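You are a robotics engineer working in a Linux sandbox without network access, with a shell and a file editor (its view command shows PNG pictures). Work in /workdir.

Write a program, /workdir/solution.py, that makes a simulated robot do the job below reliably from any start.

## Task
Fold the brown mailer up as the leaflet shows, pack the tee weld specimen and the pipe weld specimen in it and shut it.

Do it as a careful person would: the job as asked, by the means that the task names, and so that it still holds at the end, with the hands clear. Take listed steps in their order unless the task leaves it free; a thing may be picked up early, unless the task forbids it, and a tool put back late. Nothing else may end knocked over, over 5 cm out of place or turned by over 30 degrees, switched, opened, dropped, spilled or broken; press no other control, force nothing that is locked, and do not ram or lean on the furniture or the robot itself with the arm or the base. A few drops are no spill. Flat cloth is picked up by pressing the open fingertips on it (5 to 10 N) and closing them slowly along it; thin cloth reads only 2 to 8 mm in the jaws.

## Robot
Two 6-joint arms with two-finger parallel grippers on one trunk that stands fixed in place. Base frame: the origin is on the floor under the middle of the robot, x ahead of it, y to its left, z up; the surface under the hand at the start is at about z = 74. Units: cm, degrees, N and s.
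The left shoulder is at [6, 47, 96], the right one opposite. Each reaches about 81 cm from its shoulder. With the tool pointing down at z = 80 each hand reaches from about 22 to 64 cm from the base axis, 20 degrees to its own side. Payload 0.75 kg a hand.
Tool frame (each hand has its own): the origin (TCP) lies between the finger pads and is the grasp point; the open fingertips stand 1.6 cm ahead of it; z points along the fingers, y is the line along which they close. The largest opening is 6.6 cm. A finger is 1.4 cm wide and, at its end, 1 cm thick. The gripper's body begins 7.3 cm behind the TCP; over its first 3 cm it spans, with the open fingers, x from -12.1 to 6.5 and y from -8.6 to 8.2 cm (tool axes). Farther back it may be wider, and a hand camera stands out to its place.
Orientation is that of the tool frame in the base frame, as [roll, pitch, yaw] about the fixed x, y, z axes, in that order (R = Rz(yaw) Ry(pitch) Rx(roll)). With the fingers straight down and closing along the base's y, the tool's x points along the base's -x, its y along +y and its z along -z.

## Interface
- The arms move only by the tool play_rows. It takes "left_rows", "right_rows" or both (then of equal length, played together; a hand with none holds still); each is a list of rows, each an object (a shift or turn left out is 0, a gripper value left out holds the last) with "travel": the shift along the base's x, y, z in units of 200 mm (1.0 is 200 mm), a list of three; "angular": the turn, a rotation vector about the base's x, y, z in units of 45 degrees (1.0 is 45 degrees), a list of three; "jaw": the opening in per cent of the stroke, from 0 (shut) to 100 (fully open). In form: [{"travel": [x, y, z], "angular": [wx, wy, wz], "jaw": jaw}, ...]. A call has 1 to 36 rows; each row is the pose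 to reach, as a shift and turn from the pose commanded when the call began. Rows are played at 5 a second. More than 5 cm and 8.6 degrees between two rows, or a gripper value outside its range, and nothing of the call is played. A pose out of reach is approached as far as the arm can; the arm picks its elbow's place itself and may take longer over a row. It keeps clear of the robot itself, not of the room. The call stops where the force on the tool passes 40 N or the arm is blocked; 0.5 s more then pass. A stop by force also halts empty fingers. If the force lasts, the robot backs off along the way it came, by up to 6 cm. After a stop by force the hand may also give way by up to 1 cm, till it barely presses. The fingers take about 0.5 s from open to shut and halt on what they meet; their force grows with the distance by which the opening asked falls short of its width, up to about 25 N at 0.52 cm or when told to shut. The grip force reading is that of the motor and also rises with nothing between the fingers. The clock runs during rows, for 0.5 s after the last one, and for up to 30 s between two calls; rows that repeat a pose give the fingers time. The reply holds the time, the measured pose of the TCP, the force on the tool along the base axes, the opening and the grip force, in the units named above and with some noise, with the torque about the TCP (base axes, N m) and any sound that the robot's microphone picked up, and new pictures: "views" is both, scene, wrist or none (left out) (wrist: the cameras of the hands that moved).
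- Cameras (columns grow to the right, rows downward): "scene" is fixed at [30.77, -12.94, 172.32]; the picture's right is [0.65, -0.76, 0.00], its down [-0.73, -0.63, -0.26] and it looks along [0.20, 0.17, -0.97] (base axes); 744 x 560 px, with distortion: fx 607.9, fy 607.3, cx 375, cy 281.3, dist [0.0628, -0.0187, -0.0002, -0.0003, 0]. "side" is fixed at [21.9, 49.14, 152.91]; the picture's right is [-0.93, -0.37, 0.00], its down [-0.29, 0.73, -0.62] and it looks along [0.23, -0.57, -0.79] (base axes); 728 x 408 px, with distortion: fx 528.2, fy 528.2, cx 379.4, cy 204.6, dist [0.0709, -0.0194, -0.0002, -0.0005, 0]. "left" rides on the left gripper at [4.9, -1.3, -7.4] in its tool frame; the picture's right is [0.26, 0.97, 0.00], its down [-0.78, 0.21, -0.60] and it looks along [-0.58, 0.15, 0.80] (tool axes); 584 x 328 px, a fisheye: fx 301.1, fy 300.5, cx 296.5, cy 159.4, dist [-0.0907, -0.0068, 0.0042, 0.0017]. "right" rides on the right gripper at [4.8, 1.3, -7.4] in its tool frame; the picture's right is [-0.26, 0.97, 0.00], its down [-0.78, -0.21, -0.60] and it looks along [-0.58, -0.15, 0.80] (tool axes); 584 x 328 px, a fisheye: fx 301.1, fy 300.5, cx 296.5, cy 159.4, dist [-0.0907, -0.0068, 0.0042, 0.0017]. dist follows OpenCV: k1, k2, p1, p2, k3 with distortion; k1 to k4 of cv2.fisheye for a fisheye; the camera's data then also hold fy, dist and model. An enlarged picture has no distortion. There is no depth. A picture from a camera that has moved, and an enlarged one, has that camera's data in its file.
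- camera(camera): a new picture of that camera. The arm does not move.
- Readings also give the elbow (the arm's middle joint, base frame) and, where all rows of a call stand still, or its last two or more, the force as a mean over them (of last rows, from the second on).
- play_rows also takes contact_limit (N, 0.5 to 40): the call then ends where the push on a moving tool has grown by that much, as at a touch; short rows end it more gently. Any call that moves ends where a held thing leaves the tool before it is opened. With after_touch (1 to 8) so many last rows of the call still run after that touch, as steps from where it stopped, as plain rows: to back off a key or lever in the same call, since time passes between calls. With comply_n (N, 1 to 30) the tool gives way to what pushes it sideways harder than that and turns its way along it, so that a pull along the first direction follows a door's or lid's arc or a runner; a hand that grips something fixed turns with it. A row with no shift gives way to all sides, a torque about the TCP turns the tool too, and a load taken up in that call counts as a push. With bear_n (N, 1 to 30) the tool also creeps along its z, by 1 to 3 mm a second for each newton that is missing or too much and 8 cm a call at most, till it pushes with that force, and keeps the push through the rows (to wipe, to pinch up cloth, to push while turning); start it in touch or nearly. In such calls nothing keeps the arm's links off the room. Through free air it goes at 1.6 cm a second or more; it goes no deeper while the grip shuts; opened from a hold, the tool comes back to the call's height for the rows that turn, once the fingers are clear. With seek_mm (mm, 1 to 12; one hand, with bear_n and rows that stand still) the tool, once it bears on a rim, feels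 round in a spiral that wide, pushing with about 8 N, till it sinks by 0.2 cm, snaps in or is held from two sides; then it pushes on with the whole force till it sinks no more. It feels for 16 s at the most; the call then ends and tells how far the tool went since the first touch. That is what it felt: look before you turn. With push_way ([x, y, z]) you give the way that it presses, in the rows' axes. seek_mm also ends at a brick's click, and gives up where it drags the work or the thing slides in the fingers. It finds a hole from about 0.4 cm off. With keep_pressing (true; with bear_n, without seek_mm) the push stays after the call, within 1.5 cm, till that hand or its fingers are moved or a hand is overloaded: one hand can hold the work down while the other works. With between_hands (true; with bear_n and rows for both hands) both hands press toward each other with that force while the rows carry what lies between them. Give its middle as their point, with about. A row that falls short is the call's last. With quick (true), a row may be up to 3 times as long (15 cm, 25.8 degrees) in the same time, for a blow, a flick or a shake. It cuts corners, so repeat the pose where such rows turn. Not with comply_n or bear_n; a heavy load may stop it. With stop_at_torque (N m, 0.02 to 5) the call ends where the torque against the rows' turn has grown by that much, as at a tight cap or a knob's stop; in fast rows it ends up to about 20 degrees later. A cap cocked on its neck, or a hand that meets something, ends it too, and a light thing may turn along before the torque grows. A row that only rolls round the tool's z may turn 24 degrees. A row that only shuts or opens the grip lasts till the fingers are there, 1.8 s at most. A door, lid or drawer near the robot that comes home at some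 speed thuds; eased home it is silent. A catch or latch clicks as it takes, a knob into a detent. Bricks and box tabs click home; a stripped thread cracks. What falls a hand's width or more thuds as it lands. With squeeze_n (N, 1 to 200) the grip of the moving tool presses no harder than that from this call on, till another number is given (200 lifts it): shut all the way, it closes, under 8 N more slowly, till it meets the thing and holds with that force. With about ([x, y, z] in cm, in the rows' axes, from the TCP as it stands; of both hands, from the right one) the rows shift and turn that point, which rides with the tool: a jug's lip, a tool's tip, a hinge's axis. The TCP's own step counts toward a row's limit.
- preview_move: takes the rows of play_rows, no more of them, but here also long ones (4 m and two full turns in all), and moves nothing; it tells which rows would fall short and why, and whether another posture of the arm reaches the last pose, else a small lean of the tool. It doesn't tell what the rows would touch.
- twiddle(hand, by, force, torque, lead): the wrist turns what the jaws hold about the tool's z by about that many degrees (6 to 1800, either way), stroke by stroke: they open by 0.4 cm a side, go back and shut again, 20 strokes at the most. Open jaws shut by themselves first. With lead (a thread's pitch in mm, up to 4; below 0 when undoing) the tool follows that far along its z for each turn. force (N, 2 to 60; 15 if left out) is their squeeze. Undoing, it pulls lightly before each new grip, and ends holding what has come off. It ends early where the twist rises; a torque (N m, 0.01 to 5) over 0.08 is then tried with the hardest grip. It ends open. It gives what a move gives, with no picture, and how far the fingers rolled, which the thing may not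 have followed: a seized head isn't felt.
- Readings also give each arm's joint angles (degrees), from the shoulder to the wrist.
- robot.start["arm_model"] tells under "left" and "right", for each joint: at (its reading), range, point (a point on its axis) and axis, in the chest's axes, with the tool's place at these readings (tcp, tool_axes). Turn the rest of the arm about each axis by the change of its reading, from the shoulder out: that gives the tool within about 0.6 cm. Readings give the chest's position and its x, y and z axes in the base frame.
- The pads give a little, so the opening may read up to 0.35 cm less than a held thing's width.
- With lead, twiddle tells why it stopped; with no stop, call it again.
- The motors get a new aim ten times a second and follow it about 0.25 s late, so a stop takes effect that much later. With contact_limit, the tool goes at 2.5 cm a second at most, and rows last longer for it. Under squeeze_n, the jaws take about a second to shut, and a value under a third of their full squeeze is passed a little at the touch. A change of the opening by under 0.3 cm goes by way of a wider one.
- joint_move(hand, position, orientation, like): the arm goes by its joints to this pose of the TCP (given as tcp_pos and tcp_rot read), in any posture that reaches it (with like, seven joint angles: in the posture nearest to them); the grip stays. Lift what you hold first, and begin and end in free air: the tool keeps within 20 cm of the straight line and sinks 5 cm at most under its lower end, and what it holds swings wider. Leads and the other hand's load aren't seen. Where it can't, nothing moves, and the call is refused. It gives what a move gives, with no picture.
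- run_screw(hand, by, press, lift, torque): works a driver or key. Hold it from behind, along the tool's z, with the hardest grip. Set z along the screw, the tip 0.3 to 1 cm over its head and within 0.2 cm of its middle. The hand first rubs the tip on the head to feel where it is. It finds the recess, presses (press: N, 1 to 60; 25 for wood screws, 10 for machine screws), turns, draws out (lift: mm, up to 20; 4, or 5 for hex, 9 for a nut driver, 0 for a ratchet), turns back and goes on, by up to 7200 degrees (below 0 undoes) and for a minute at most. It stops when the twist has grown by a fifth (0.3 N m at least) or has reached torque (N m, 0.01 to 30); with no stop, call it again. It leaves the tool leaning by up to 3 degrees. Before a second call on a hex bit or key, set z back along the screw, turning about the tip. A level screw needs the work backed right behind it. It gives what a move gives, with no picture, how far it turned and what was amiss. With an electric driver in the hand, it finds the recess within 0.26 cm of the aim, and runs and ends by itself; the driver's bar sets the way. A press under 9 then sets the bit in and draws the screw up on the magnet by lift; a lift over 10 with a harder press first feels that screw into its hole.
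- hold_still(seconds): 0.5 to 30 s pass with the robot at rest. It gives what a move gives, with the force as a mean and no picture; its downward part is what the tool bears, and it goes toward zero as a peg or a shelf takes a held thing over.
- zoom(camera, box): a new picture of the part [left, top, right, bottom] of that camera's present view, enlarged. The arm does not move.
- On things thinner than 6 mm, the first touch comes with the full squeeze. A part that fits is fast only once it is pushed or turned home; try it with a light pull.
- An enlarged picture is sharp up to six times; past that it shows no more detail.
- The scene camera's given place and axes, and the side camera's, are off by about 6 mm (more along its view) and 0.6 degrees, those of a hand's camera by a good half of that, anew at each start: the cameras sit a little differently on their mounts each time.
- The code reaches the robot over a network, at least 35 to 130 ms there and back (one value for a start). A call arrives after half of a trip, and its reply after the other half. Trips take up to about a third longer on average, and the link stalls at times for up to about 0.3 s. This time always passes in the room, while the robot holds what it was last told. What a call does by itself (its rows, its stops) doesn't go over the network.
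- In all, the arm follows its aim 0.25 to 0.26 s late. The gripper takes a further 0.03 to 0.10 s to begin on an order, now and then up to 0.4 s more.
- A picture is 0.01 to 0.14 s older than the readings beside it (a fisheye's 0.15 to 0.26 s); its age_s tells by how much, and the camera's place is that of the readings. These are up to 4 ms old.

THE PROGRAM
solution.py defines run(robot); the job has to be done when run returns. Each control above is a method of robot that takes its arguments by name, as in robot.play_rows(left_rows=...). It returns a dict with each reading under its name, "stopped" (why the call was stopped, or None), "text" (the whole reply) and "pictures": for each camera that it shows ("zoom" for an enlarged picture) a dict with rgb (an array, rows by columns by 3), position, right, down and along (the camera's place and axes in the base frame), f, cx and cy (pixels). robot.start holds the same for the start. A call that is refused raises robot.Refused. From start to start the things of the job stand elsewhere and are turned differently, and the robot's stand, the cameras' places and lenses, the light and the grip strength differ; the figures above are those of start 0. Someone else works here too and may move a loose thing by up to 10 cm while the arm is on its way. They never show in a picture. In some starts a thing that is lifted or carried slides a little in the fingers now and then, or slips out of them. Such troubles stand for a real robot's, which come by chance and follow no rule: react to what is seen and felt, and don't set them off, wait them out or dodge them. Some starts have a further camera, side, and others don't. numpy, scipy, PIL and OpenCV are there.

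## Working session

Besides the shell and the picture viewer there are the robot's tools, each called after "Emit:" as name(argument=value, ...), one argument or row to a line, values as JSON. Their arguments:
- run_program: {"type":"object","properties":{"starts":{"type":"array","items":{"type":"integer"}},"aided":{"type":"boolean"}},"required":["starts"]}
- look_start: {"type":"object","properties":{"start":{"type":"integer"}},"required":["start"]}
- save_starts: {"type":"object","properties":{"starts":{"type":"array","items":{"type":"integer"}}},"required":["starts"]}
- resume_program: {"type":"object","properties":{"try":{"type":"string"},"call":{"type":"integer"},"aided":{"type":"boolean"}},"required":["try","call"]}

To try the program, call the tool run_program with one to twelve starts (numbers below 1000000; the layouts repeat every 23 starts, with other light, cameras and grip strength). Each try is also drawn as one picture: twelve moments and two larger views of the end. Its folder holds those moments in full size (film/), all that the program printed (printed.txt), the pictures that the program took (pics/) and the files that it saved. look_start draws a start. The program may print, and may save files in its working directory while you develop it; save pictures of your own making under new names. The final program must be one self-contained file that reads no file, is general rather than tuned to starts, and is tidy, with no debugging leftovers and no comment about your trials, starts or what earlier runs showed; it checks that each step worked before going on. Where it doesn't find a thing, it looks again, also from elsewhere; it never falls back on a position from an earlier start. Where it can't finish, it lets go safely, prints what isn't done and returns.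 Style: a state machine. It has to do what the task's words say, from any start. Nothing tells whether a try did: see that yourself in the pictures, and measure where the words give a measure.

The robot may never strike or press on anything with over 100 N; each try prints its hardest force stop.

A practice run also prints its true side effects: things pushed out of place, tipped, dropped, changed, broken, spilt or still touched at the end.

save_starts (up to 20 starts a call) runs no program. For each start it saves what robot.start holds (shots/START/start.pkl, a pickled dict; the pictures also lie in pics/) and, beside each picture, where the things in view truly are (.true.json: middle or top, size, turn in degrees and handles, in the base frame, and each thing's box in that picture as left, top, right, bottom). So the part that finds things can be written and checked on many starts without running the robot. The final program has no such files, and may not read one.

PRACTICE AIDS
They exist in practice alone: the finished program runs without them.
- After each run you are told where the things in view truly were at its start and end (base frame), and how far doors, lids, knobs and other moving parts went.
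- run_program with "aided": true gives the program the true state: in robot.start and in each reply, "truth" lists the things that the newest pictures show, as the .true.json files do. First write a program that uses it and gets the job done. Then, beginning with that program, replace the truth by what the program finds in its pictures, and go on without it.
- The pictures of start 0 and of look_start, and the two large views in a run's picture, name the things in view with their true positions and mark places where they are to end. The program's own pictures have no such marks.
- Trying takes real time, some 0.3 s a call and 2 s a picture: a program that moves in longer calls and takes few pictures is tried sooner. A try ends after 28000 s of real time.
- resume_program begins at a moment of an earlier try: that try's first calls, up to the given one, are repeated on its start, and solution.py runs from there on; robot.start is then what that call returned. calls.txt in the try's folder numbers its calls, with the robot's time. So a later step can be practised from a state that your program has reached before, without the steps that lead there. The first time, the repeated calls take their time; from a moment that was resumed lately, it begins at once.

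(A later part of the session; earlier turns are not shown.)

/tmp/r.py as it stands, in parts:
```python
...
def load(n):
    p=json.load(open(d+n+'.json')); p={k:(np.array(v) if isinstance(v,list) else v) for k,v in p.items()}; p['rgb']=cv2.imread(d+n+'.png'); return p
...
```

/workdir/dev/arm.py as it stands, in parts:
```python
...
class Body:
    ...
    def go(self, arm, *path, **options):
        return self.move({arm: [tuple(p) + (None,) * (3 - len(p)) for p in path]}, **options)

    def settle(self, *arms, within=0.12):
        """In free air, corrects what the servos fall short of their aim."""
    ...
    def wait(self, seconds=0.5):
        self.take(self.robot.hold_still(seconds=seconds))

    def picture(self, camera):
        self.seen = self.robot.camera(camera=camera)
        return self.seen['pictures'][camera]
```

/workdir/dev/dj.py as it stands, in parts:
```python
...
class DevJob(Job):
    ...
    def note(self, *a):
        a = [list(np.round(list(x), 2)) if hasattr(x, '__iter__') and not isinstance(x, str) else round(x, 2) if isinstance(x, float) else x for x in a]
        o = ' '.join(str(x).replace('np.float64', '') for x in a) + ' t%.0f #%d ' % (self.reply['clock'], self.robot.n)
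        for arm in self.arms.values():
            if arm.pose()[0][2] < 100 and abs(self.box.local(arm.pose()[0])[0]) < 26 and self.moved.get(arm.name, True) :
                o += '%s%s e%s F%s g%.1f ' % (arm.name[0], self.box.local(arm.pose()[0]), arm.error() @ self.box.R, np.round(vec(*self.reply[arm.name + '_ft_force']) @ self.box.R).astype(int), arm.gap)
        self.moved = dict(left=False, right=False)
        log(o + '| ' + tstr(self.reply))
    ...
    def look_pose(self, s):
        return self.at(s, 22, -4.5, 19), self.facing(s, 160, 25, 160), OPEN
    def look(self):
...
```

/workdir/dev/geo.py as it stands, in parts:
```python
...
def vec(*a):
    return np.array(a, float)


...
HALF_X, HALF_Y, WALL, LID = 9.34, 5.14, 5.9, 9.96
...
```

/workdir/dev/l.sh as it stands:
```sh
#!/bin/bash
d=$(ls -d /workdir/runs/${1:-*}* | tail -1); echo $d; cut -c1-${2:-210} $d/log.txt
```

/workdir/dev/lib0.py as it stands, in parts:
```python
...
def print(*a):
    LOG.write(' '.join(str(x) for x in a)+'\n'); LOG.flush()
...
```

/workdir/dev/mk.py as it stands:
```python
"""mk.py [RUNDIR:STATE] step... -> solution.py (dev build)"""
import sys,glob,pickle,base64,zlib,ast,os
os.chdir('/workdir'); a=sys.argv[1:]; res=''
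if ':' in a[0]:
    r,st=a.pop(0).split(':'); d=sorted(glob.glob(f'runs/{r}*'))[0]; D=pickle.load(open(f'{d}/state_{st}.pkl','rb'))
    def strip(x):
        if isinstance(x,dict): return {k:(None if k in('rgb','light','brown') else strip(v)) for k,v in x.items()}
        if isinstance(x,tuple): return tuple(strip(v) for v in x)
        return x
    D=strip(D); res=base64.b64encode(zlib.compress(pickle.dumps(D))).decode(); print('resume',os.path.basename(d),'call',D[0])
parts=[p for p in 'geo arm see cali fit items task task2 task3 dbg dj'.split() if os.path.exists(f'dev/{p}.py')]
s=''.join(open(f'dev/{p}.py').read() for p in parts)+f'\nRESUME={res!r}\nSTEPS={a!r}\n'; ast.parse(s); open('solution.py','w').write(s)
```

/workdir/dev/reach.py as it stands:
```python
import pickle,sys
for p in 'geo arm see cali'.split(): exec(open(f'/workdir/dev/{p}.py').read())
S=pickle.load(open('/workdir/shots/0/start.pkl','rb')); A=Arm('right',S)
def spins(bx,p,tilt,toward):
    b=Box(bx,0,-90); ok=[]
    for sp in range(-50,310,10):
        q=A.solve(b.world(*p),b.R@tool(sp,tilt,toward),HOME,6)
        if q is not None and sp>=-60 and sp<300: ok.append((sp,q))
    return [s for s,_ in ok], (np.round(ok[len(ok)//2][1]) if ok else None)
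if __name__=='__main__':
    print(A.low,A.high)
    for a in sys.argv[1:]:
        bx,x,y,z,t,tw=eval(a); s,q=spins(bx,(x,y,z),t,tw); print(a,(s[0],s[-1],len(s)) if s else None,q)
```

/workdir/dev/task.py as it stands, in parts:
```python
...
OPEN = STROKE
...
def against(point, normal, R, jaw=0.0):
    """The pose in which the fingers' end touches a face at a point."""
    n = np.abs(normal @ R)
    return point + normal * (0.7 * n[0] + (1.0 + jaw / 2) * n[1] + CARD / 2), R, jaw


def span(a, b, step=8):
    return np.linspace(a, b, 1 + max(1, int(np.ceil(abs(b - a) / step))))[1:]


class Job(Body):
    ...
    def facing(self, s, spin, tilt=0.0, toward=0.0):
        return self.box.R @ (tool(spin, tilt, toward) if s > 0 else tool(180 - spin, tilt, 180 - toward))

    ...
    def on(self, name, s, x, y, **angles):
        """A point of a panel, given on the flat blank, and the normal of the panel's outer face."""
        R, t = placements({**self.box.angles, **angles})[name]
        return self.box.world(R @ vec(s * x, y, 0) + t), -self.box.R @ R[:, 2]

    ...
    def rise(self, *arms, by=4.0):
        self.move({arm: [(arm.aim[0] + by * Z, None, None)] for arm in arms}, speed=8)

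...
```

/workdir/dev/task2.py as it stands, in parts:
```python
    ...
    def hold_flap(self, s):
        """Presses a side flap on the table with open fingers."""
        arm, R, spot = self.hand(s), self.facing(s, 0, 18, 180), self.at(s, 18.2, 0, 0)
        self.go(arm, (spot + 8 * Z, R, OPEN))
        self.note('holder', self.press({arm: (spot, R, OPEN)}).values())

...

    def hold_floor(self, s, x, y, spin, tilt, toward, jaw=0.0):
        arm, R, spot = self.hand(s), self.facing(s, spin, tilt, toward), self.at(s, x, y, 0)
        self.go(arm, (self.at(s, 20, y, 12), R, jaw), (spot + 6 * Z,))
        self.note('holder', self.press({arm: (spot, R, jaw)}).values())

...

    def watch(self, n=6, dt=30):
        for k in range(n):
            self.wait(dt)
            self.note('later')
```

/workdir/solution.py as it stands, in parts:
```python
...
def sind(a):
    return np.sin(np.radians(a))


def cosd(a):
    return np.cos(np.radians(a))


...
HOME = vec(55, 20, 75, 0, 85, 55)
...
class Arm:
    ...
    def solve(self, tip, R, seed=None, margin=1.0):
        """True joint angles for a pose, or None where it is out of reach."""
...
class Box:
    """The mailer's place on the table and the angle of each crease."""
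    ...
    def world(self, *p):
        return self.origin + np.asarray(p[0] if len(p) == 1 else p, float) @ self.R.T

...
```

Emit:
resume_program(
  try="025_start14",
  call=159,
  aided=true,
)

```text
start 14: the program ran to its end; ended at 524 s after 8 calls; force stops 0; side effects: none; picture: runs/027_start14/film.png
truly, at the start (base frame, cm): brown mailer middle [36.5, -0.2, 74.1], turned -88.0 degrees; tee weld specimen middle [54.1, -17.2, 74.8], turned -37.0 degrees; brown mailer inside top [36.9, -0.1, 74.3], turned -88.0 degrees; pipe weld specimen middle [53.1, 17.1, 74.8], turned 166.0 degrees; brown mailer left outer wall middle [36.0, 12.1, 74.1], turned to -0.0 degrees (shut 90.0, open 0.0); brown mailer left wall top middle [35.9, 15.4, 74.1], turned to -0.0 degrees (shut 90.0, open 0.0); brown mailer left back ear middle [44.0, 11.4, 74.1], turned to 0.0 degrees (shut 90.0, open 0.0); brown mailer left inner wall middle [35.8, 18.6, 74.1], turned to -0.0 degrees (shut 90.0, open 0.0); brown mailer left front ear middle [28.1, 10.8, 74.1], turned to -0.0 degrees (shut 90.0, open 0.0); brown mailer left lid wing middle [52.2, 10.8, 74.1], turned to 0.0 degrees (shut 90.0, open 0.0); brown mailer back wall middle [44.6, 0.2, 74.1], turned to -0.0 degrees (shut 90.0, open 0.0); brown mailer front wall middle [28.5, -0.5, 74.1], turned to -0.0 degrees (shut 90.0, open 0.0); brown mailer right front ear middle [29.0, -11.7, 74.1], turned to -0.0 degrees (shut 90.0, open 0.0); brown mailer right wall top middle [37.1, -15.7, 74.1], turned to -0.0 degrees (shut 90.0, open 0.0); brown mailer right inner wall middle [37.3, -18.9, 74.1], turned to -0.0 degrees (shut 90.0, open 0.0); brown mailer lid middle [52.6, 0.5, 74.1], turned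 to -0.0 degrees (shut 90.0, open 0.0)
truly, at the end (base frame, cm): brown mailer middle [34.6, -0.5, 74.1], turned -88.0 degrees; tee weld specimen middle [54.1, -17.2, 74.8], turned -37.0 degrees; brown mailer inside top [35.0, -0.5, 74.3], turned -88.0 degrees; pipe weld specimen middle [53.1, 17.1, 74.8], turned 166.0 degrees; brown mailer left lid wing middle [38.7, 9.9, 84.9], turned to 1.2 degrees (shut 90.0, open 0.0); brown mailer right lid wing middle [39.2, -10.7, 84.9], turned to 3.8 degrees (shut 90.0, open 0.0); brown mailer left inner wall middle [34.1, 18.2, 74.2], turned to 0.3 degrees (shut 90.0, open 0.0); brown mailer right inner wall middle [35.2, -19.3, 74.2], turned to -0.0 degrees (shut 90.0, open 0.0); brown mailer left wall top middle [34.2, 15.1, 74.2], turned to -0.3 degrees (shut 90.0, open 0.0); brown mailer right wall top middle [35.1, -16.1, 74.2], turned to 0.4 degrees (shut 90.0, open 0.0); brown mailer left back ear middle [39.8, 10.9, 76.9], turned to -7.0 degrees (shut 90.0, open 0.0); brown mailer right outer wall middle [35.0, -12.8, 74.2], turned to 0.1 degrees (shut 90.0, open 0.0); brown mailer left outer wall middle [34.3, 11.8, 74.2], turned to 0.1 degrees (shut 90.0, open 0.0); brown mailer right back ear middle [40.5, -11.6, 76.9], turned to -7.0 degrees (shut 90.0, open 0.0); brown mailer right front ear middle [27.0, -12.0, 74.2], turned to 0.6 degrees (shut 90.0, open 0.0); brown mailer left front ear middle [26.3, 10.5, 74.2], turned to 1.1 degrees (shut 90.0, open 0.0)
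truly, parts that move: brown mailer left outer wall turns from 90 (shut) to 0 (open) degrees: -0 at the start, -0.1 to 0.1 on the way, 0.1 at the end; brown mailer left wall top turns from 90 (shut) to 0 (open) degrees: -0 at the start, -0.3 to 0.1 on the way, -0.3 at the end; brown mailer left back ear turns from 90 (shut) to 0 (open) degrees: 0 at the start, -19.2 to 0 on the way, -7 at the end; brown mailer left inner wall turns from 90 (shut) to 0 (open) degrees: -0 at the start, -0 to 0.4 on the way, 0.3 at the end; brown mailer left front ear turns from 90 (shut) to 0 (open) degrees: -0 at the start, -0 to 1.2 on the way, 1.1 at the end; brown mailer left lid wing turns from 90 (shut) to 0 (open) degrees: 0 at the start, 0 to 1.3 on the way, 1.2 at the end; brown mailer back wall turns from 90 (shut) to 0 (open) degrees: -0 at the start, -0 to 144.6 on the way, 87.2 at the end; brown mailer front wall turns from 90 (shut) to 0 (open) degrees: -0 at the start, -0 to 1.2 on the way, 1.1 at the end
```

```bash
cd /workdir; dev/l.sh
```

```text
/workdir/runs/027_start14
later t310 #160 l[-22.29  -3.8   19.19] e[-0.03  0.01  0.19] F[1 3 0] g6.6 r[21.75 -4.7  19.14] e[ 0.03 -0.13  0.14] F[-1  2 -2] g6.6 | (34.6, -0.5, 74.1, -88.0, 0) bearR=-7 wingR=4 bearL=-7
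later t341 #161 | (34.6, -0.5, 74.1, -88.0, 0) bearR=-7 wingR=4 bearL=-7
later t372 #162 | (34.6, -0.5, 74.1, -88.0, 0) bearR=-7 wingR=4 bearL=-7
later t402 #163 | (34.6, -0.5, 74.1, -88.0, 0) bearR=-7 wingR=4 bearL=-7
later t433 #164 | (34.6, -0.5, 74.1, -88.0, 0) bearR=-7 wingR=4 bearL=-7
later t463 #165 | (34.6, -0.5, 74.1, -88.0, 0) bearR=-7 wingR=4 bearL=-7
later t494 #166 | (34.6, -0.5, 74.1, -88.0, 0) bearR=-7 wingR=4 bearL=-7
later t524 #167 | (34.6, -0.5, 74.1, -88.0, 0) bearR=-7 wingR=4 bearL=-7
== done watch_8 call 167 t 524.5
```

```bash
cd /workdir; cat >> dev/task2.py <<'EOF'

    def test_dwell(self, plan):
        self.hold_flap(-1)

        def pose(back, off=0.0):
            R = self.facing(1, 180, np.interp(back, (70, 110, 150), (80, 60, 30)), 180)
            point, normal = self.on('lid', 1, 5.0, HALF_Y + 14.0, back=back, lid=0)
            return against(point + off * normal, normal, R)
        start = pose(44, 2.5)
        outside = start[0] + self.box.R @ vec(12, 0, 0)
        self.go(self.right, (outside + 3 * Z, start[1], 0), (outside,), start)
        self.picture('side')
        for most, dwell in plan:
            self.go(self.right, *[pose(c) for c in span(44, most)], speed=15)
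            self.note('back', most)
            for k in range(dwell // 30):
                self.wait(30)
            self.note('held', dwell)
            self.go(self.right, *[pose(c) for c in span(most, 44)], speed=15)
            self.note('off')
            self.wait(10)
            self.note('off 10')
EOF
python3 dev/mk.py 019:lift_lid "test_dwell([(110,0),(110,0),(110,30),(110,60),(110,120),(110,300),(128,0),(128,30),(128,60),(128,120)])"; python3 dev/mock.py 14
```

```text
resume 019_start14 call 119
calls 179 pictures 1 time 882

test_dwell([(110,0),(110,0),(110,30),(110,60),(110,120),(110,300),(128,0),(128,30),(128,60),(128,120)]): r.rail/wingR 0.2#124(1.0); r.tip/lid -0.5#130(0.8); r.root/wingR -0.9#134(0.8); r.root/lid -0.2#159(0.8); r.tip/wingR -0.1#168(0.2); r.root/tuck 0.4#168(0.2); 
```

Emit:
resume_program(
  try="019_start14",
  call=119,
  aided=true,
)

```text
start 14: the program ran to its end; ended at 1092 s after 61 calls; force stops 0; side effects: lab box flap is still touched; lab box left inner is still touched; picture: runs/028_start14/film.png
truly, at the start (base frame, cm): brown mailer middle [36.5, -0.2, 74.1], turned -88.0 degrees; tee weld specimen middle [54.1, -17.2, 74.8], turned -37.0 degrees; brown mailer inside top [36.9, -0.1, 74.3], turned -88.0 degrees; pipe weld specimen middle [53.1, 17.1, 74.8], turned 166.0 degrees; brown mailer left outer wall middle [36.0, 12.1, 74.1], turned to -0.0 degrees (shut 90.0, open 0.0); brown mailer left wall top middle [35.9, 15.4, 74.1], turned to -0.0 degrees (shut 90.0, open 0.0); brown mailer left back ear middle [44.0, 11.4, 74.1], turned to 0.0 degrees (shut 90.0, open 0.0); brown mailer left inner wall middle [35.8, 18.6, 74.1], turned to -0.0 degrees (shut 90.0, open 0.0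); brown mailer left front ear middle [28.1, 10.8, 74.1], turned to -0.0 degrees (shut 90.0, open 0.0); brown mailer left lid wing middle [52.2, 10.8, 74.1], turned to 0.0 degrees (shut 90.0, open 0.0); brown mailer back wall middle [44.6, 0.2, 74.1], turned to -0.0 degrees (shut 90.0, open 0.0); brown mailer front wall middle [28.5, -0.5, 74.1], turned to -0.0 degrees (shut 90.0, open 0.0); brown mailer right front ear middle [29.0, -11.7, 74.1], turned to -0.0 degrees (shut 90.0, open 0.0); brown mailer right wall top middle [37.1, -15.7, 74.1], turned to -0.0 degrees (shut 90.0, open 0.0); brown mailer right inner wall middle [37.3, -18.9, 74.1], turned to -0.0 degrees (shut 90.0, open 0.0); brown mailer lid middle [52.6, 0.5, 74.1], turned to -0.0 degrees (shut 90.0, open 0.0)
truly, at the end (base frame, cm): brown mailer middle [32.6, -0.8, 74.4], turned -96.0 degrees; tee weld specimen middle [54.1, -17.2, 74.8], turned -37.0 degrees; brown mailer inside top [33.0, -0.9, 74.6], turned -96.0 degrees; pipe weld specimen middle [53.1, 17.1, 74.8], turned 166.0 degrees; brown mailer left inner wall middle [34.6, 17.9, 74.1], turned to 0.7 degrees (shut 90.0, open 0.0); brown mailer left wall top middle [34.3, 14.7, 74.1], turned to -0.7 degrees (shut 90.0, open 0.0); brown mailer tuck flap middle [51.5, -2.5, 86.7], turned to 0.8 degrees (shut 90.0, open 0.0); brown mailer left outer wall middle [33.9, 11.4, 74.2], turned to 1.6 degrees (shut 90.0, open 0.0); brown mailer lid middle [45.8, -2.0, 81.7], turned to -1.0 degrees (shut 90.0, open 0.0); brown mailer right lid wing middle [45.9, -11.8, 80.8], turned to -47.2 degrees (shut 90.0, open 0.0); brown mailer left back ear middle [41.0, 9.7, 76.0], turned to 0.2 degrees (shut 90.0, open 0.0); brown mailer left front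 ear middle [25.9, 11.2, 74.2], turned to 1.5 degrees (shut 90.0, open 0.0); brown mailer back wall middle [39.9, -1.5, 76.4], turned to 42.3 degrees (shut 90.0, open 0.0); brown mailer left lid wing middle [46.9, 8.3, 81.4], turned to 0.5 degrees (shut 90.0, open 0.0); brown mailer right back ear middle [38.6, -12.7, 76.6], turned to 0.0 degrees (shut 90.0, open 0.0); brown mailer front wall middle [24.6, 0.0, 74.4], turned to 0.4 degrees (shut 90.0, open 0.0)
truly, parts that move: brown mailer left outer wall turns from 90 (shut) to 0 (open) degrees: -0 at the start, -1.2 to 1.7 on the way, 1.6 at the end; brown mailer left wall top turns from 90 (shut) to 0 (open) degrees: -0 at the start, -0.9 to 2.3 on the way, -0.7 at the end; brown mailer left back ear turns from 90 (shut) to 0 (open) degrees: 0 at the start, 0 to 1.3 on the way, 0.2 at the end; brown mailer left inner wall turns from 90 (shut) to 0 (open) degrees: -0 at the start, -0 to 2 on the way, 0.7 at the end; brown mailer left front ear turns from 90 (shut) to 0 (open) degrees: -0 at the start, -0 to 1.5 on the way, 1.5 at the end; brown mailer left lid wing turns from 90 (shut) to 0 (open) degrees: 0 at the start, 0 to 1.3 on the way, 0.5 at the end; brown mailer back wall turns from 90 (shut) to 0 (open) degrees: -0 at the start, -0 to 118 on the way, 42.3 at the end; brown mailer front wall turns from 90 (shut) to 0 (open) degrees: -0 at the start, -0 to 1.3 on the way, 0.4 at the end
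```

```bash
cd /workdir; dev/l.sh | sed 's/ [lr]\[.*|/ |/'
```

```text
/workdir/runs/028_start14
holder [(0.15)] t196 #124 | (35.3, -0.2, 74.2, -87.0, 0) back=43
back 110 t203 #127 | (35.3, -0.1, 75.6, -87.0, 6) back=111 lid=5 wingR=13 outerL=2 topL=2 innerL=2
held 0 t203 #127 | (35.3, -0.1, 75.6, -87.0, 6) back=111 lid=5 wingR=13 outerL=2 topL=2 innerL=2
off t206 #128 | (35.3, -0.2, 74.2, -87.0, 0) back=53 wingR=4
off 10 t216 #129 | (35.3, -0.2, 74.2, -87.0, 0) back=53 wingR=3
back 110 t218 #130 | (35.3, -0.2, 74.9, -87.0, 3) back=110 lid=5 wingR=8 outerL=2
held 0 t218 #130 | (35.3, -0.2, 74.9, -87.0, 3) back=110 lid=5 wingR=8 outerL=2
off t221 #131 | (34.5, -0.4, 74.2, -90.0, 0) back=39 lid=3 tuck=3 wingR=-37
off 10 t232 #132 | (34.5, -0.4, 74.2, -90.0, 0) back=39 lid=2 tuck=3 wingR=-38
back 110 t234 #133 | (34.4, -0.4, 74.3, -90.0, 1) back=97 lid=4 wingR=-7
held 30 t264 #134 | (34.4, -0.4, 74.3, -90.0, 1) back=99 lid=4 wingR=-7
off t267 #135 | (34.4, -0.4, 74.2, -90.0, 0) back=38 lid=2 tuck=2 wingR=-46
off 10 t278 #136 | (34.4, -0.4, 74.2, -90.0, 0) back=38 lid=2 tuck=2 wingR=-46
back 110 t280 #137 | (34.3, -0.4, 74.3, -90.0, 1) back=97 lid=4 wingR=-16
held 60 t341 #139 | (34.4, -0.4, 74.4, -90.0, 1) back=99 lid=4 wingR=-16
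off t344 #140 | (34.4, -0.4, 74.2, -90.0, 0) back=38 lid=2 tuck=2 wingR=-48
off 10 t354 #141 | (34.4, -0.4, 74.2, -90.0, 0) back=38 tuck=2 wingR=-48
back 110 t357 #142 | (34.3, -0.5, 74.3, -91.0, 1) back=98 lid=5 wingR=-20
held 120 t479 #146 | (34.3, -0.5, 74.4, -91.0, 2) back=100 lid=5 wingR=-20
off t481 #147 | (34.4, -0.5, 74.2, -90.0, 0) back=38 lid=2 wingR=-55
off 10 t492 #148 | (34.3, -0.5, 74.2, -91.0, 0) back=38 lid=2 wingR=-55
back 110 t494 #149 | (34.1, -0.5, 74.3, -91.0, 1) back=97 lid=4 tuck=-5 wingR=-24
held 300 t800 #159 | (34.2, -0.5, 74.4, -91.0, 1) back=99 lid=4 tuck=-2 wingR=-24
off t803 #160 | (34.3, -0.5, 74.2, -91.0, 0) back=42 wingR=-77
off 10 t813 #161 | (34.3, -0.5, 74.2, -91.0, 0) back=42 wingR=-78
back 128 t816 #162 | (34.2, -0.5, 74.2, -91.0, 0) back=118 lid=5 wingR=-44
held 0 t816 #162 | (34.2, -0.5, 74.2, -91.0, 0) back=118 lid=5 wingR=-44
off t819 #163 | (33.9, -0.6, 74.2, -92.0, 0) back=48 lid=-2 wingR=-62
off 10 t830 #164 | (33.9, -0.6, 74.2, -92.0, 0) back=47 lid=-2 wingR=-62
back 128 t832 #165 | (33.5, -0.6, 74.2, -93.0, 0) back=116 lid=5 wingR=-38
held 30 t863 #166 | (33.3, -0.7, 74.2, -94.0, 0) back=115 lid=5 wingR=-38
off t866 #167 | (33.3, -0.7, 74.2, -94.0, 0) back=45 wingR=-75
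off 10 t876 #168 | (33.3, -0.7, 74.2, -94.0, 0) back=45 wingR=-75
back 128 t879 #169 | (33.2, -0.7, 74.2, -94.0, 0) back=115 lid=4 wingR=-39
held 60 t940 #171 | (32.8, -0.8, 74.2, -95.0, 0) back=113 lid=4 wingR=-39
off t943 #172 | (32.9, -0.8, 74.2, -95.0, 0) back=43 wingR=-81
off 10 t954 #173 | (33.0, -0.8, 74.2, -95.0, 0) back=44 wingR=-81
back 128 t957 #174 | (33.0, -0.8, 74.2, -95.0, 0) back=113 lid=4 wingR=-42
held 120 t1079 #178 | (32.4, -0.8, 74.2, -97.0, 0) back=110 lid=4 wingR=-42
off t1082 #179 | (32.6, -0.8, 74.4, -96.0, 2) back=42 wingR=-48 outerL=2
off 10 t1092 #180 | (32.6, -0.8, 74.4, -96.0, 2) back=42 wingR=-47 outerL=2
== done test_dwell_[_110_0__110_0__110_30__110_60__110_120__110_300__128_0__128_30__128_60__128_120] call 180 t 1092.4
```

```bash
cd /workdir; ls -l --time-style=full-iso solution.py runs/028*/log.txt runs/028*/film.png | cut -c30-
cat > /tmp/r1.py <<'EOF'
exec(open('/workdir/dev/reach.py').read().split("if __name__")[0])
def gp(b,ang,psi,gx,flip):
    # wall absolute angle ang (0 flat toward -y); hinge at y=-5.14
    up=vec(0,-cosd(ang),sind(ang)); n=vec(0,sind(ang),cosd(ang))
    z=-up*cosd(psi)-X*sind(psi); y=n*flip; x=np.cross(y,z)
    return up,np.array([x,y,z]).T
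for bx in (35,38,41):
  for psi in (0,15,30):
    for flip in (1,-1):
        b=Box(bx,0,-90); o=[]
        for ang,hy,hz in ((40,-2.7,6.6),(65,-4.5,3),(90,-5.14,.4),(110,-5.14,.4),(125,-5.14,.4)):
            up,R=gp(b,ang,psi,5,flip); q=A.solve(b.world(vec(5,hy,hz)+3.3*up),b.R@R,HOME,3)
            o.append('%d:%s'%(ang,'--' if q is None else '%d,%d,%d'%(q[1],q[4],q[5])))
        print(bx,psi,flip,'bulky x',round(-R[0,0],1),o)
EOF
python3 /tmp/r1.py
```

```text
583 1970-01-01 00:00:00.000000000 +0000 runs/028_start14/film.png
419 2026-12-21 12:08:40.672318729 +0000 runs/028_start14/log.txt
516 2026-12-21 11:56:07.950139114 +0000 solution.py
35 0 1 bulky x 1.0 ['40:33,56,-146', '65:--', '90:38,56,150', '110:48,75,136', '125:59,92,133']
35 0 -1 bulky x -1.0 ['40:33,56,33', '65:31,47,3', '90:38,56,-29', '110:48,75,-43', '125:59,92,-46']
35 15 1 bulky x 1.0 ['40:27,42,-128', '65:25,25,-170', '90:32,36,136', '110:41,59,124', '125:51,76,123']
35 15 -1 bulky x -1.0 ['40:27,42,51', '65:25,25,9', '90:32,37,-43', '110:41,59,-55', '125:51,76,-55']
35 30 1 bulky x 0.9 ['40:24,35,-97', '65:23,6,-105', '90:29,23,99', '110:37,47,104', '125:46,64,109']
35 30 -1 bulky x -0.9 ['40:24,35,82', '65:23,6,73', '90:29,23,-80', '110:37,47,-75', '125:46,64,-70']
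38 0 1 bulky x 1.0 ['40:34,54,-148', '65:--', '90:40,58,147', '110:52,80,135', '125:66,99,134']
38 0 -1 bulky x -1.0 ['40:34,54,31', '65:33,47,-1', '90:40,58,-32', '110:52,80,-44', '125:66,99,-45']
38 15 1 bulky x 1.0 ['40:28,39,-129', '65:--', '90:34,39,133', '110:44,63,124', '125:55,81,125']
38 15 -1 bulky x -1.0 ['40:28,39,49', '65:27,25,2', '90:34,39,-46', '110:44,63,-55', '125:55,81,-54']
38 30 1 bulky x 0.9 ['40:25,32,-96', '65:24,3,-115', '90:31,26,99', '110:40,51,106', '125:49,67,111']
38 30 -1 bulky x -0.9 ['40:25,32,83', '65:24,3,63', '90:31,26,-79', '110:40,51,-73', '125:49,68,-67']
41 0 1 bulky x 1.0 ['40:35,52,-151', '65:--', '90:43,61,144', '110:57,85,134', '125:--']
41 0 -1 bulky x -1.0 ['40:35,52,28', '65:35,47,-5', '90:43,61,-35', '110:57,85,-45', '125:--']
41 15 1 bulky x 1.0 ['40:29,36,-131', '65:--', '90:37,42,131', '110:48,67,124', '125:60,86,126']
41 15 -1 bulky x -1.0 ['40:29,36,47', '65:29,24,-4', '90:37,42,-48', '110:48,67,-55', '125:60,86,-53']
41 30 1 bulky x 0.9 ['40:26,29,-95', '65:26,1,-169', '90:34,30,100', '110:43,54,107', '125:53,72,114']
41 30 -1 bulky x -0.9 ['40:26,29,83', '65:26,1,9', '90:34,30,-79', '110:43,54,-72', '125:53,72,-65']
```

```bash
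cd /workdir; python3 - <<'EOF'
s=open('dev/task2.py').read()
i=s.index('    def hold_floor'); j=s.index('    def watch')
k=s.index('    def test_dwell')
new='''    def tip_up(self):
        """Presses the raised lid down, which tips the floor and the front wall up into the air."""
        R, back = self.facing(-1, 0, 22, 135), self.box.angles['back']

        def pose(angle, off=0.0):
            point, normal = self.on('lid', -1, 4.0, HALF_Y + 10.0, back=angle, lid=0)
            return against(point - off * normal, -normal, R)
        self.go(self.left, (pose(back)[0] + 5 * Z, R, 0), pose(back, 1.5))
        self.go(self.left, *[pose(a) for a in span(back, 2)], speed=6)
        self.note('tipped')
        return back - 4

    def front_grip(self, wall, floor, jaw, out=0.0):
        """Fingers astride the front wall's edge; wall and floor are slopes against the table."""
        hinge = vec(4.6, HALF_Y - 2 * HALF_Y * cosd(floor), 2 * HALF_Y * sind(floor) + 0.4)
        up, normal = vec(0, -cosd(wall), sind(wall)), vec(0, sind(wall), cosd(wall))
        along = -up * cosd(8) - X * sind(8)
        return self.box.world(hinge + (WALL - 3.3 + out) * up), self.box.R @ np.array([np.cross(along, normal), -normal, along]).T, jaw

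    def fold_front(self, plan):
        slope = self.tip_up()
        self.go(self.right, self.front_grip(slope + 20, slope, 4.5, 12), self.front_grip(slope, slope, 4.5, 5))
        self.settle(self.right)
        self.picture('right')
        self.go(self.right, self.front_grip(slope, slope, 4.5), self.front_grip(slope, slope, 0), speed=6, hold=2)
        self.note('gripped')
        self.go(self.left, (self.left.aim[0] + 14 * Z,), self.look_pose(-1))
        self.note('left off')
        self.go(self.right, *[self.front_grip(np.interp(f, (0, slope), (85, slope)), f, 0) for f in span(slope, 0, 5)], speed=10)
        self.box.angles['front'] = 85
        self.note('upright')
        self.picture('left')
        for most, dwell in plan:
            self.go(self.right, *[self.front_grip(a, 0, 0) for a in span(85, most)], speed=10)
            self.box.angles['front'] = most
            self.note('front', most)
            for k in range(dwell // 15):
                self.wait(15)
            self.note('held', dwell)
            self.go(self.right, *[self.front_grip(a, 0, 0) for a in span(most, 85)], self.front_grip(85, 0, OPEN), speed=10, hold=5)
            self.box.angles['front'] = 85
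            self.note('open')
            if (most, dwell) != plan[-1]:
                self.go(self.right, self.front_grip(85, 0, 0), hold=2)
        self.rise(self.right, by=8)
        self.look()

'''
open('dev/task2.py','w').write(s[:i]+new+s[j:k])
EOF
python3 dev/mk.py 019:lift_lid "fold_front([(115,0),(115,15),(115,30),(126,0),(126,30)])"; python3 dev/mock.py 14; tail -5 w/mock/log.txt | cut -c1-200
```

```text
resume 019_start14 call 119
calls 153 pictures 5 time 141

fold_front([(115,0),(115,15),(115,30),(126,0),(126,30)]): l.root/lid -1.3#121(0.6); l.root/wingL -0.6#121(0.6); l.rail/tuck -1.3#121(0.8); l.rail/lid -1.3#121(0.8); l.rail/wingL -1.3#121(0.9); l.fish/tuck -0.5#121(0.9); l.fish/lid -1.2#121(1.0); l.motor/tuck -0.8#121(1.0); l.motor/lid -0.9#121(1.0); l.motor/wingL -0.8#121(1.0); l.bulky/wingL -0.8#126(0.0); l.root/tuck -1.1#126(0.1); l.tip/lid -0.5#126(0.1); l.tip/tuck -0.5#126(0.1); r.rail/back -0.2#141(1.0); r.rail/lid -0.2#141(1.0); r.rail/wingR -0.2#141(1.0); r.root/front 0.1#144(1.0); r.tip/front -0.5#147(0.2); 
front 126 t103 #144 r[ 4.6  -3.61  2.5 ] e[ 0. -0. -0.] F[0 0 0] g0.0 | (36.5, -0.2, 74.1, -88.0, 0) 
held 30 t133 #146 | (36.5, -0.2, 74.1, -88.0, 0) 
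open t137 #147 r[ 4.6  -5.37  2.99] e[0. 0. 0.] F[0 0 0] g6.6 | (36.5, -0.2, 74.1, -88.0, 0) 
LOOK #153 (36.5, -0.2, 74.1, -88.0, 0) front=85 back=55 wingR=4
== done fold_front_[_115_0__115_15__115_30__126_0__126_30] call 153 t 141.20000000000002
```

```bash
cd /workdir; python3 - <<'EOF'
s=open('dev/task2.py').read()
s=s.replace("""        self.note('tipped')
""","""        self.box.angles['back'] = 0
        self.note('tipped')
""").replace("""        self.note('left off')
""","""        self.note('left off')
        self.box.angles['back'] = slope + 4
""")
open('dev/task2.py','w').write(s)
EOF
python3 dev/mk.py 019:lift_lid "box.angles.update(back=43)" "fold_front([(115,0),(115,15),(115,30),(126,0),(126,30)])"; python3 dev/mock.py 14
```

```text
resume 019_start14 call 119
calls 153 pictures 5 time 142

fold_front([(115,0),(115,15),(115,30),(126,0),(126,30)]): r.rail/trunk 0.5#125(0.2); r.root/front 0.1#141(1.0); r.tip/front -0.5#147(0.2); 
```

```bash
cd /workdir; cat dev/lay.py; python3 - <<'EOF'
import json
T=json.load(open('/workdir/shots/1/pics/000_scene.true.json'))
print([t['name'] for t in T['things']], T.keys())
for s in range(23):
    th={t['name']:t for t in json.load(open(f'/workdir/shots/{s}/pics/000_scene.true.json'))['things']}
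    f=lambda n:(th[n]['centre'][:2],th[n]['yaw']) if n in th else None
    print(s,f('brown mailer'),f('tee weld specimen'),f('pipe weld specimen'))
EOF
```

```text
import sys,pickle,json; sys.path.insert(0,'/workdir/dev')
from geo import *
ims=[]
P,N=flat_rim(0.5)
for st in range(23):
    s=pickle.load(open(f'shots/{st}/start.pkl','rb')); v=View(s['pictures']['scene'])
    k=3.0; xs=np.arange(95,10,-1/k); ys=np.arange(52,-52,-1/k)
    G=np.stack(np.broadcast_arrays(xs[:,None],ys[None],74.),-1)
    px=v.project(G); im=sample(v.rgb,px)[:,:,::-1].copy(); im[~v.inside(px)]=0
    W=vec(37,0,74)+P@rot(Z,-90).T
    for p in W: cv2.circle(im,(int((52-p[1])*k),int((95-p[0])*k)),0,(0,0,255),-1)
    for x in (20,30,40,50,60,70,80): cv2.putText(im,str(x),(0,int((95-x)*k)+4),0,0.35,(255,0,0),1)
    cv2.putText(im,str(st),(25,14),0,0.55,(0,0,255),2); ims.append(im)
ims.append(ims[0]*0)
cv2.imwrite('w/a.png',np.vstack([np.hstack(ims[i:i+6]) for i in range(0,24,6)]))
['brown mailer', 'tee weld specimen', 'brown mailer inside', 'pipe weld specimen', 'brown mailer right inner wall', 'brown mailer left back ear', 'brown mailer right wall top', 'brown mailer left lid wing', 'brown mailer left outer wall', 'brown mailer left wall top', 'brown mailer left inner wall', 'brown mailer right outer wall', 'brown mailer back wall', 'brown mailer right back ear', 'brown mailer lid', 'brown mailer right front ear'] dict_keys(['time_s', 'things'])
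0 ([35.8, 0.3], -89.0) ([47.6, -25.2], -33.0) ([61.1, 22.3], 99.0)
1 ([26.6, -9.0], -60.0) ([42.5, -25.8], -11.0) ([40.9, 13.0], -50.0)
2 ([29.4, -6.2], -89.0) ([41.7, -25.7], 108.0) ([51.2, 15.7], -28.0)
3 ([29.4, -3.3], -72.0) ([44.4, -31.8], 138.0) ([51.6, 13.6], 30.0)
4 ([33.4, -2.2], -75.0) ([51.6, -22.1], 96.0) ([53.9, 25.4], 24.0)
5 ([39.0, -1.8], -52.0) ([63.0, -19.3], -164.0) ([54.4, 22.1], 105.0)
6 ([35.2, -5.2], -116.0) ([37.4, -36.9], 137.0) ([59.8, 18.1], 57.0)
7 ([37.6, -12.5], -103.0) ([52.3, -32.7], -21.0) ([52.1, 21.7], -51.0)
8 ([38.0, -0.8], -160.0) ([40.0, -31.9], 20.0) ([69.5, 18.9], 9.0)
9 ([32.7, -14.4], -78.0) ([52.4, -40.0], -166.0) ([43.7, 13.5], -90.0)
10 ([29.5, 7.2], -91.0) ([39.0, -12.1], 169.0) ([48.9, 44.9], 128.0)
11 ([35.3, -15.4], -72.0) ([48.9, -28.1], 68.0) ([54.2, 16.6], -142.0)
12 ([28.7, 0.8], -61.0) ([51.5, -25.3], -125.0) ([52.1, 17.7], 140.0)
13 ([28.5, -14.4], -96.0) ([36.3, -38.5], -56.0) ([54.8, 16.4], 127.0)
14 ([36.5, -0.2], -88.0) ([54.1, -17.2], -37.0) ([53.1, 17.1], 166.0)
15 ([29.4, -0.1], -125.0) ([32.2, -30.2], 70.0) ([53.8, 36.4], -165.0)
16 ([31.3, 6.4], -100.0) ([47.8, -19.8], 165.0) ([54.7, 38.2], 22.0)
17 ([32.0, 1.5], -92.0) ([46.1, -19.8], 8.0) ([53.6, 18.7], -102.0)
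18 ([37.6, -4.7], -118.0) ([63.3, -26.2], -124.0) ([61.0, 14.7], -105.0)
19 ([30.4, -4.3], -79.0) ([57.7, -27.1], 175.0) ([58.2, 26.0], 164.0)
20 ([33.4, -0.6], -79.0) ([50.9, -30.0], -18.0) ([54.5, 23.5], 116.0)
21 ([35.1, -12.9], -73.0) ([52.8, -26.3], -75.0) ([49.8, 17.4], 12.0)
22 ([33.3, 7.0], -60.0) ([58.5, -15.7], -97.0) ([57.7, 33.8], 127.0)
```

View /workdir/w/rect.png

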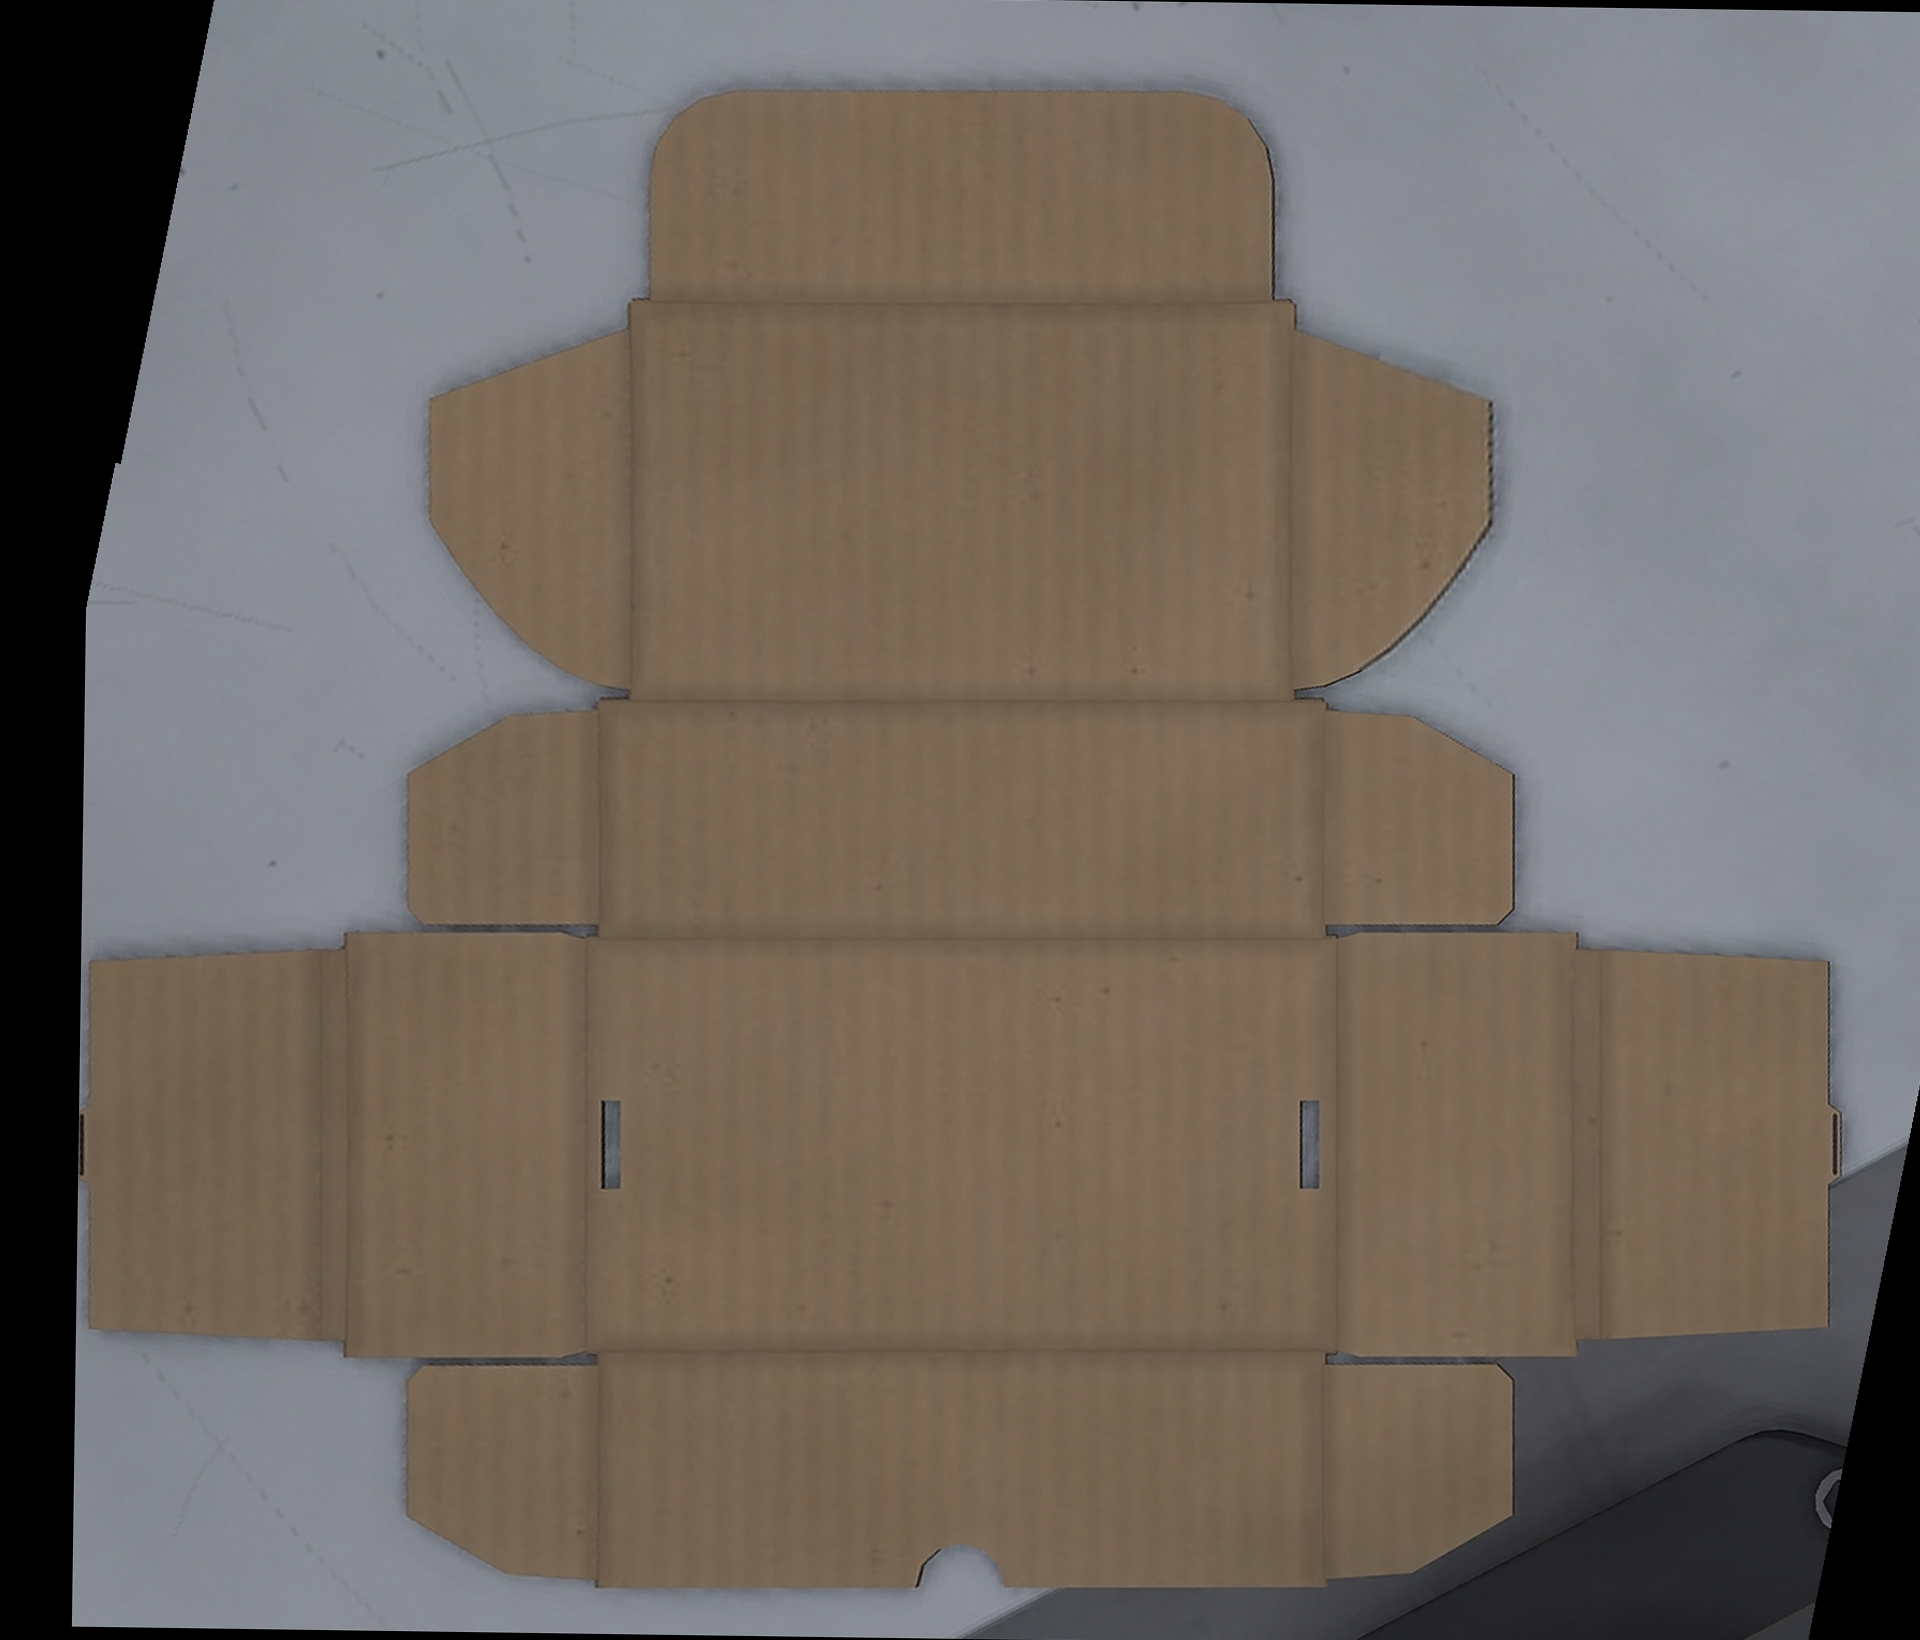

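```bash
cd /workdir; python3 dev/lay.py
```

```text
(no output)
```

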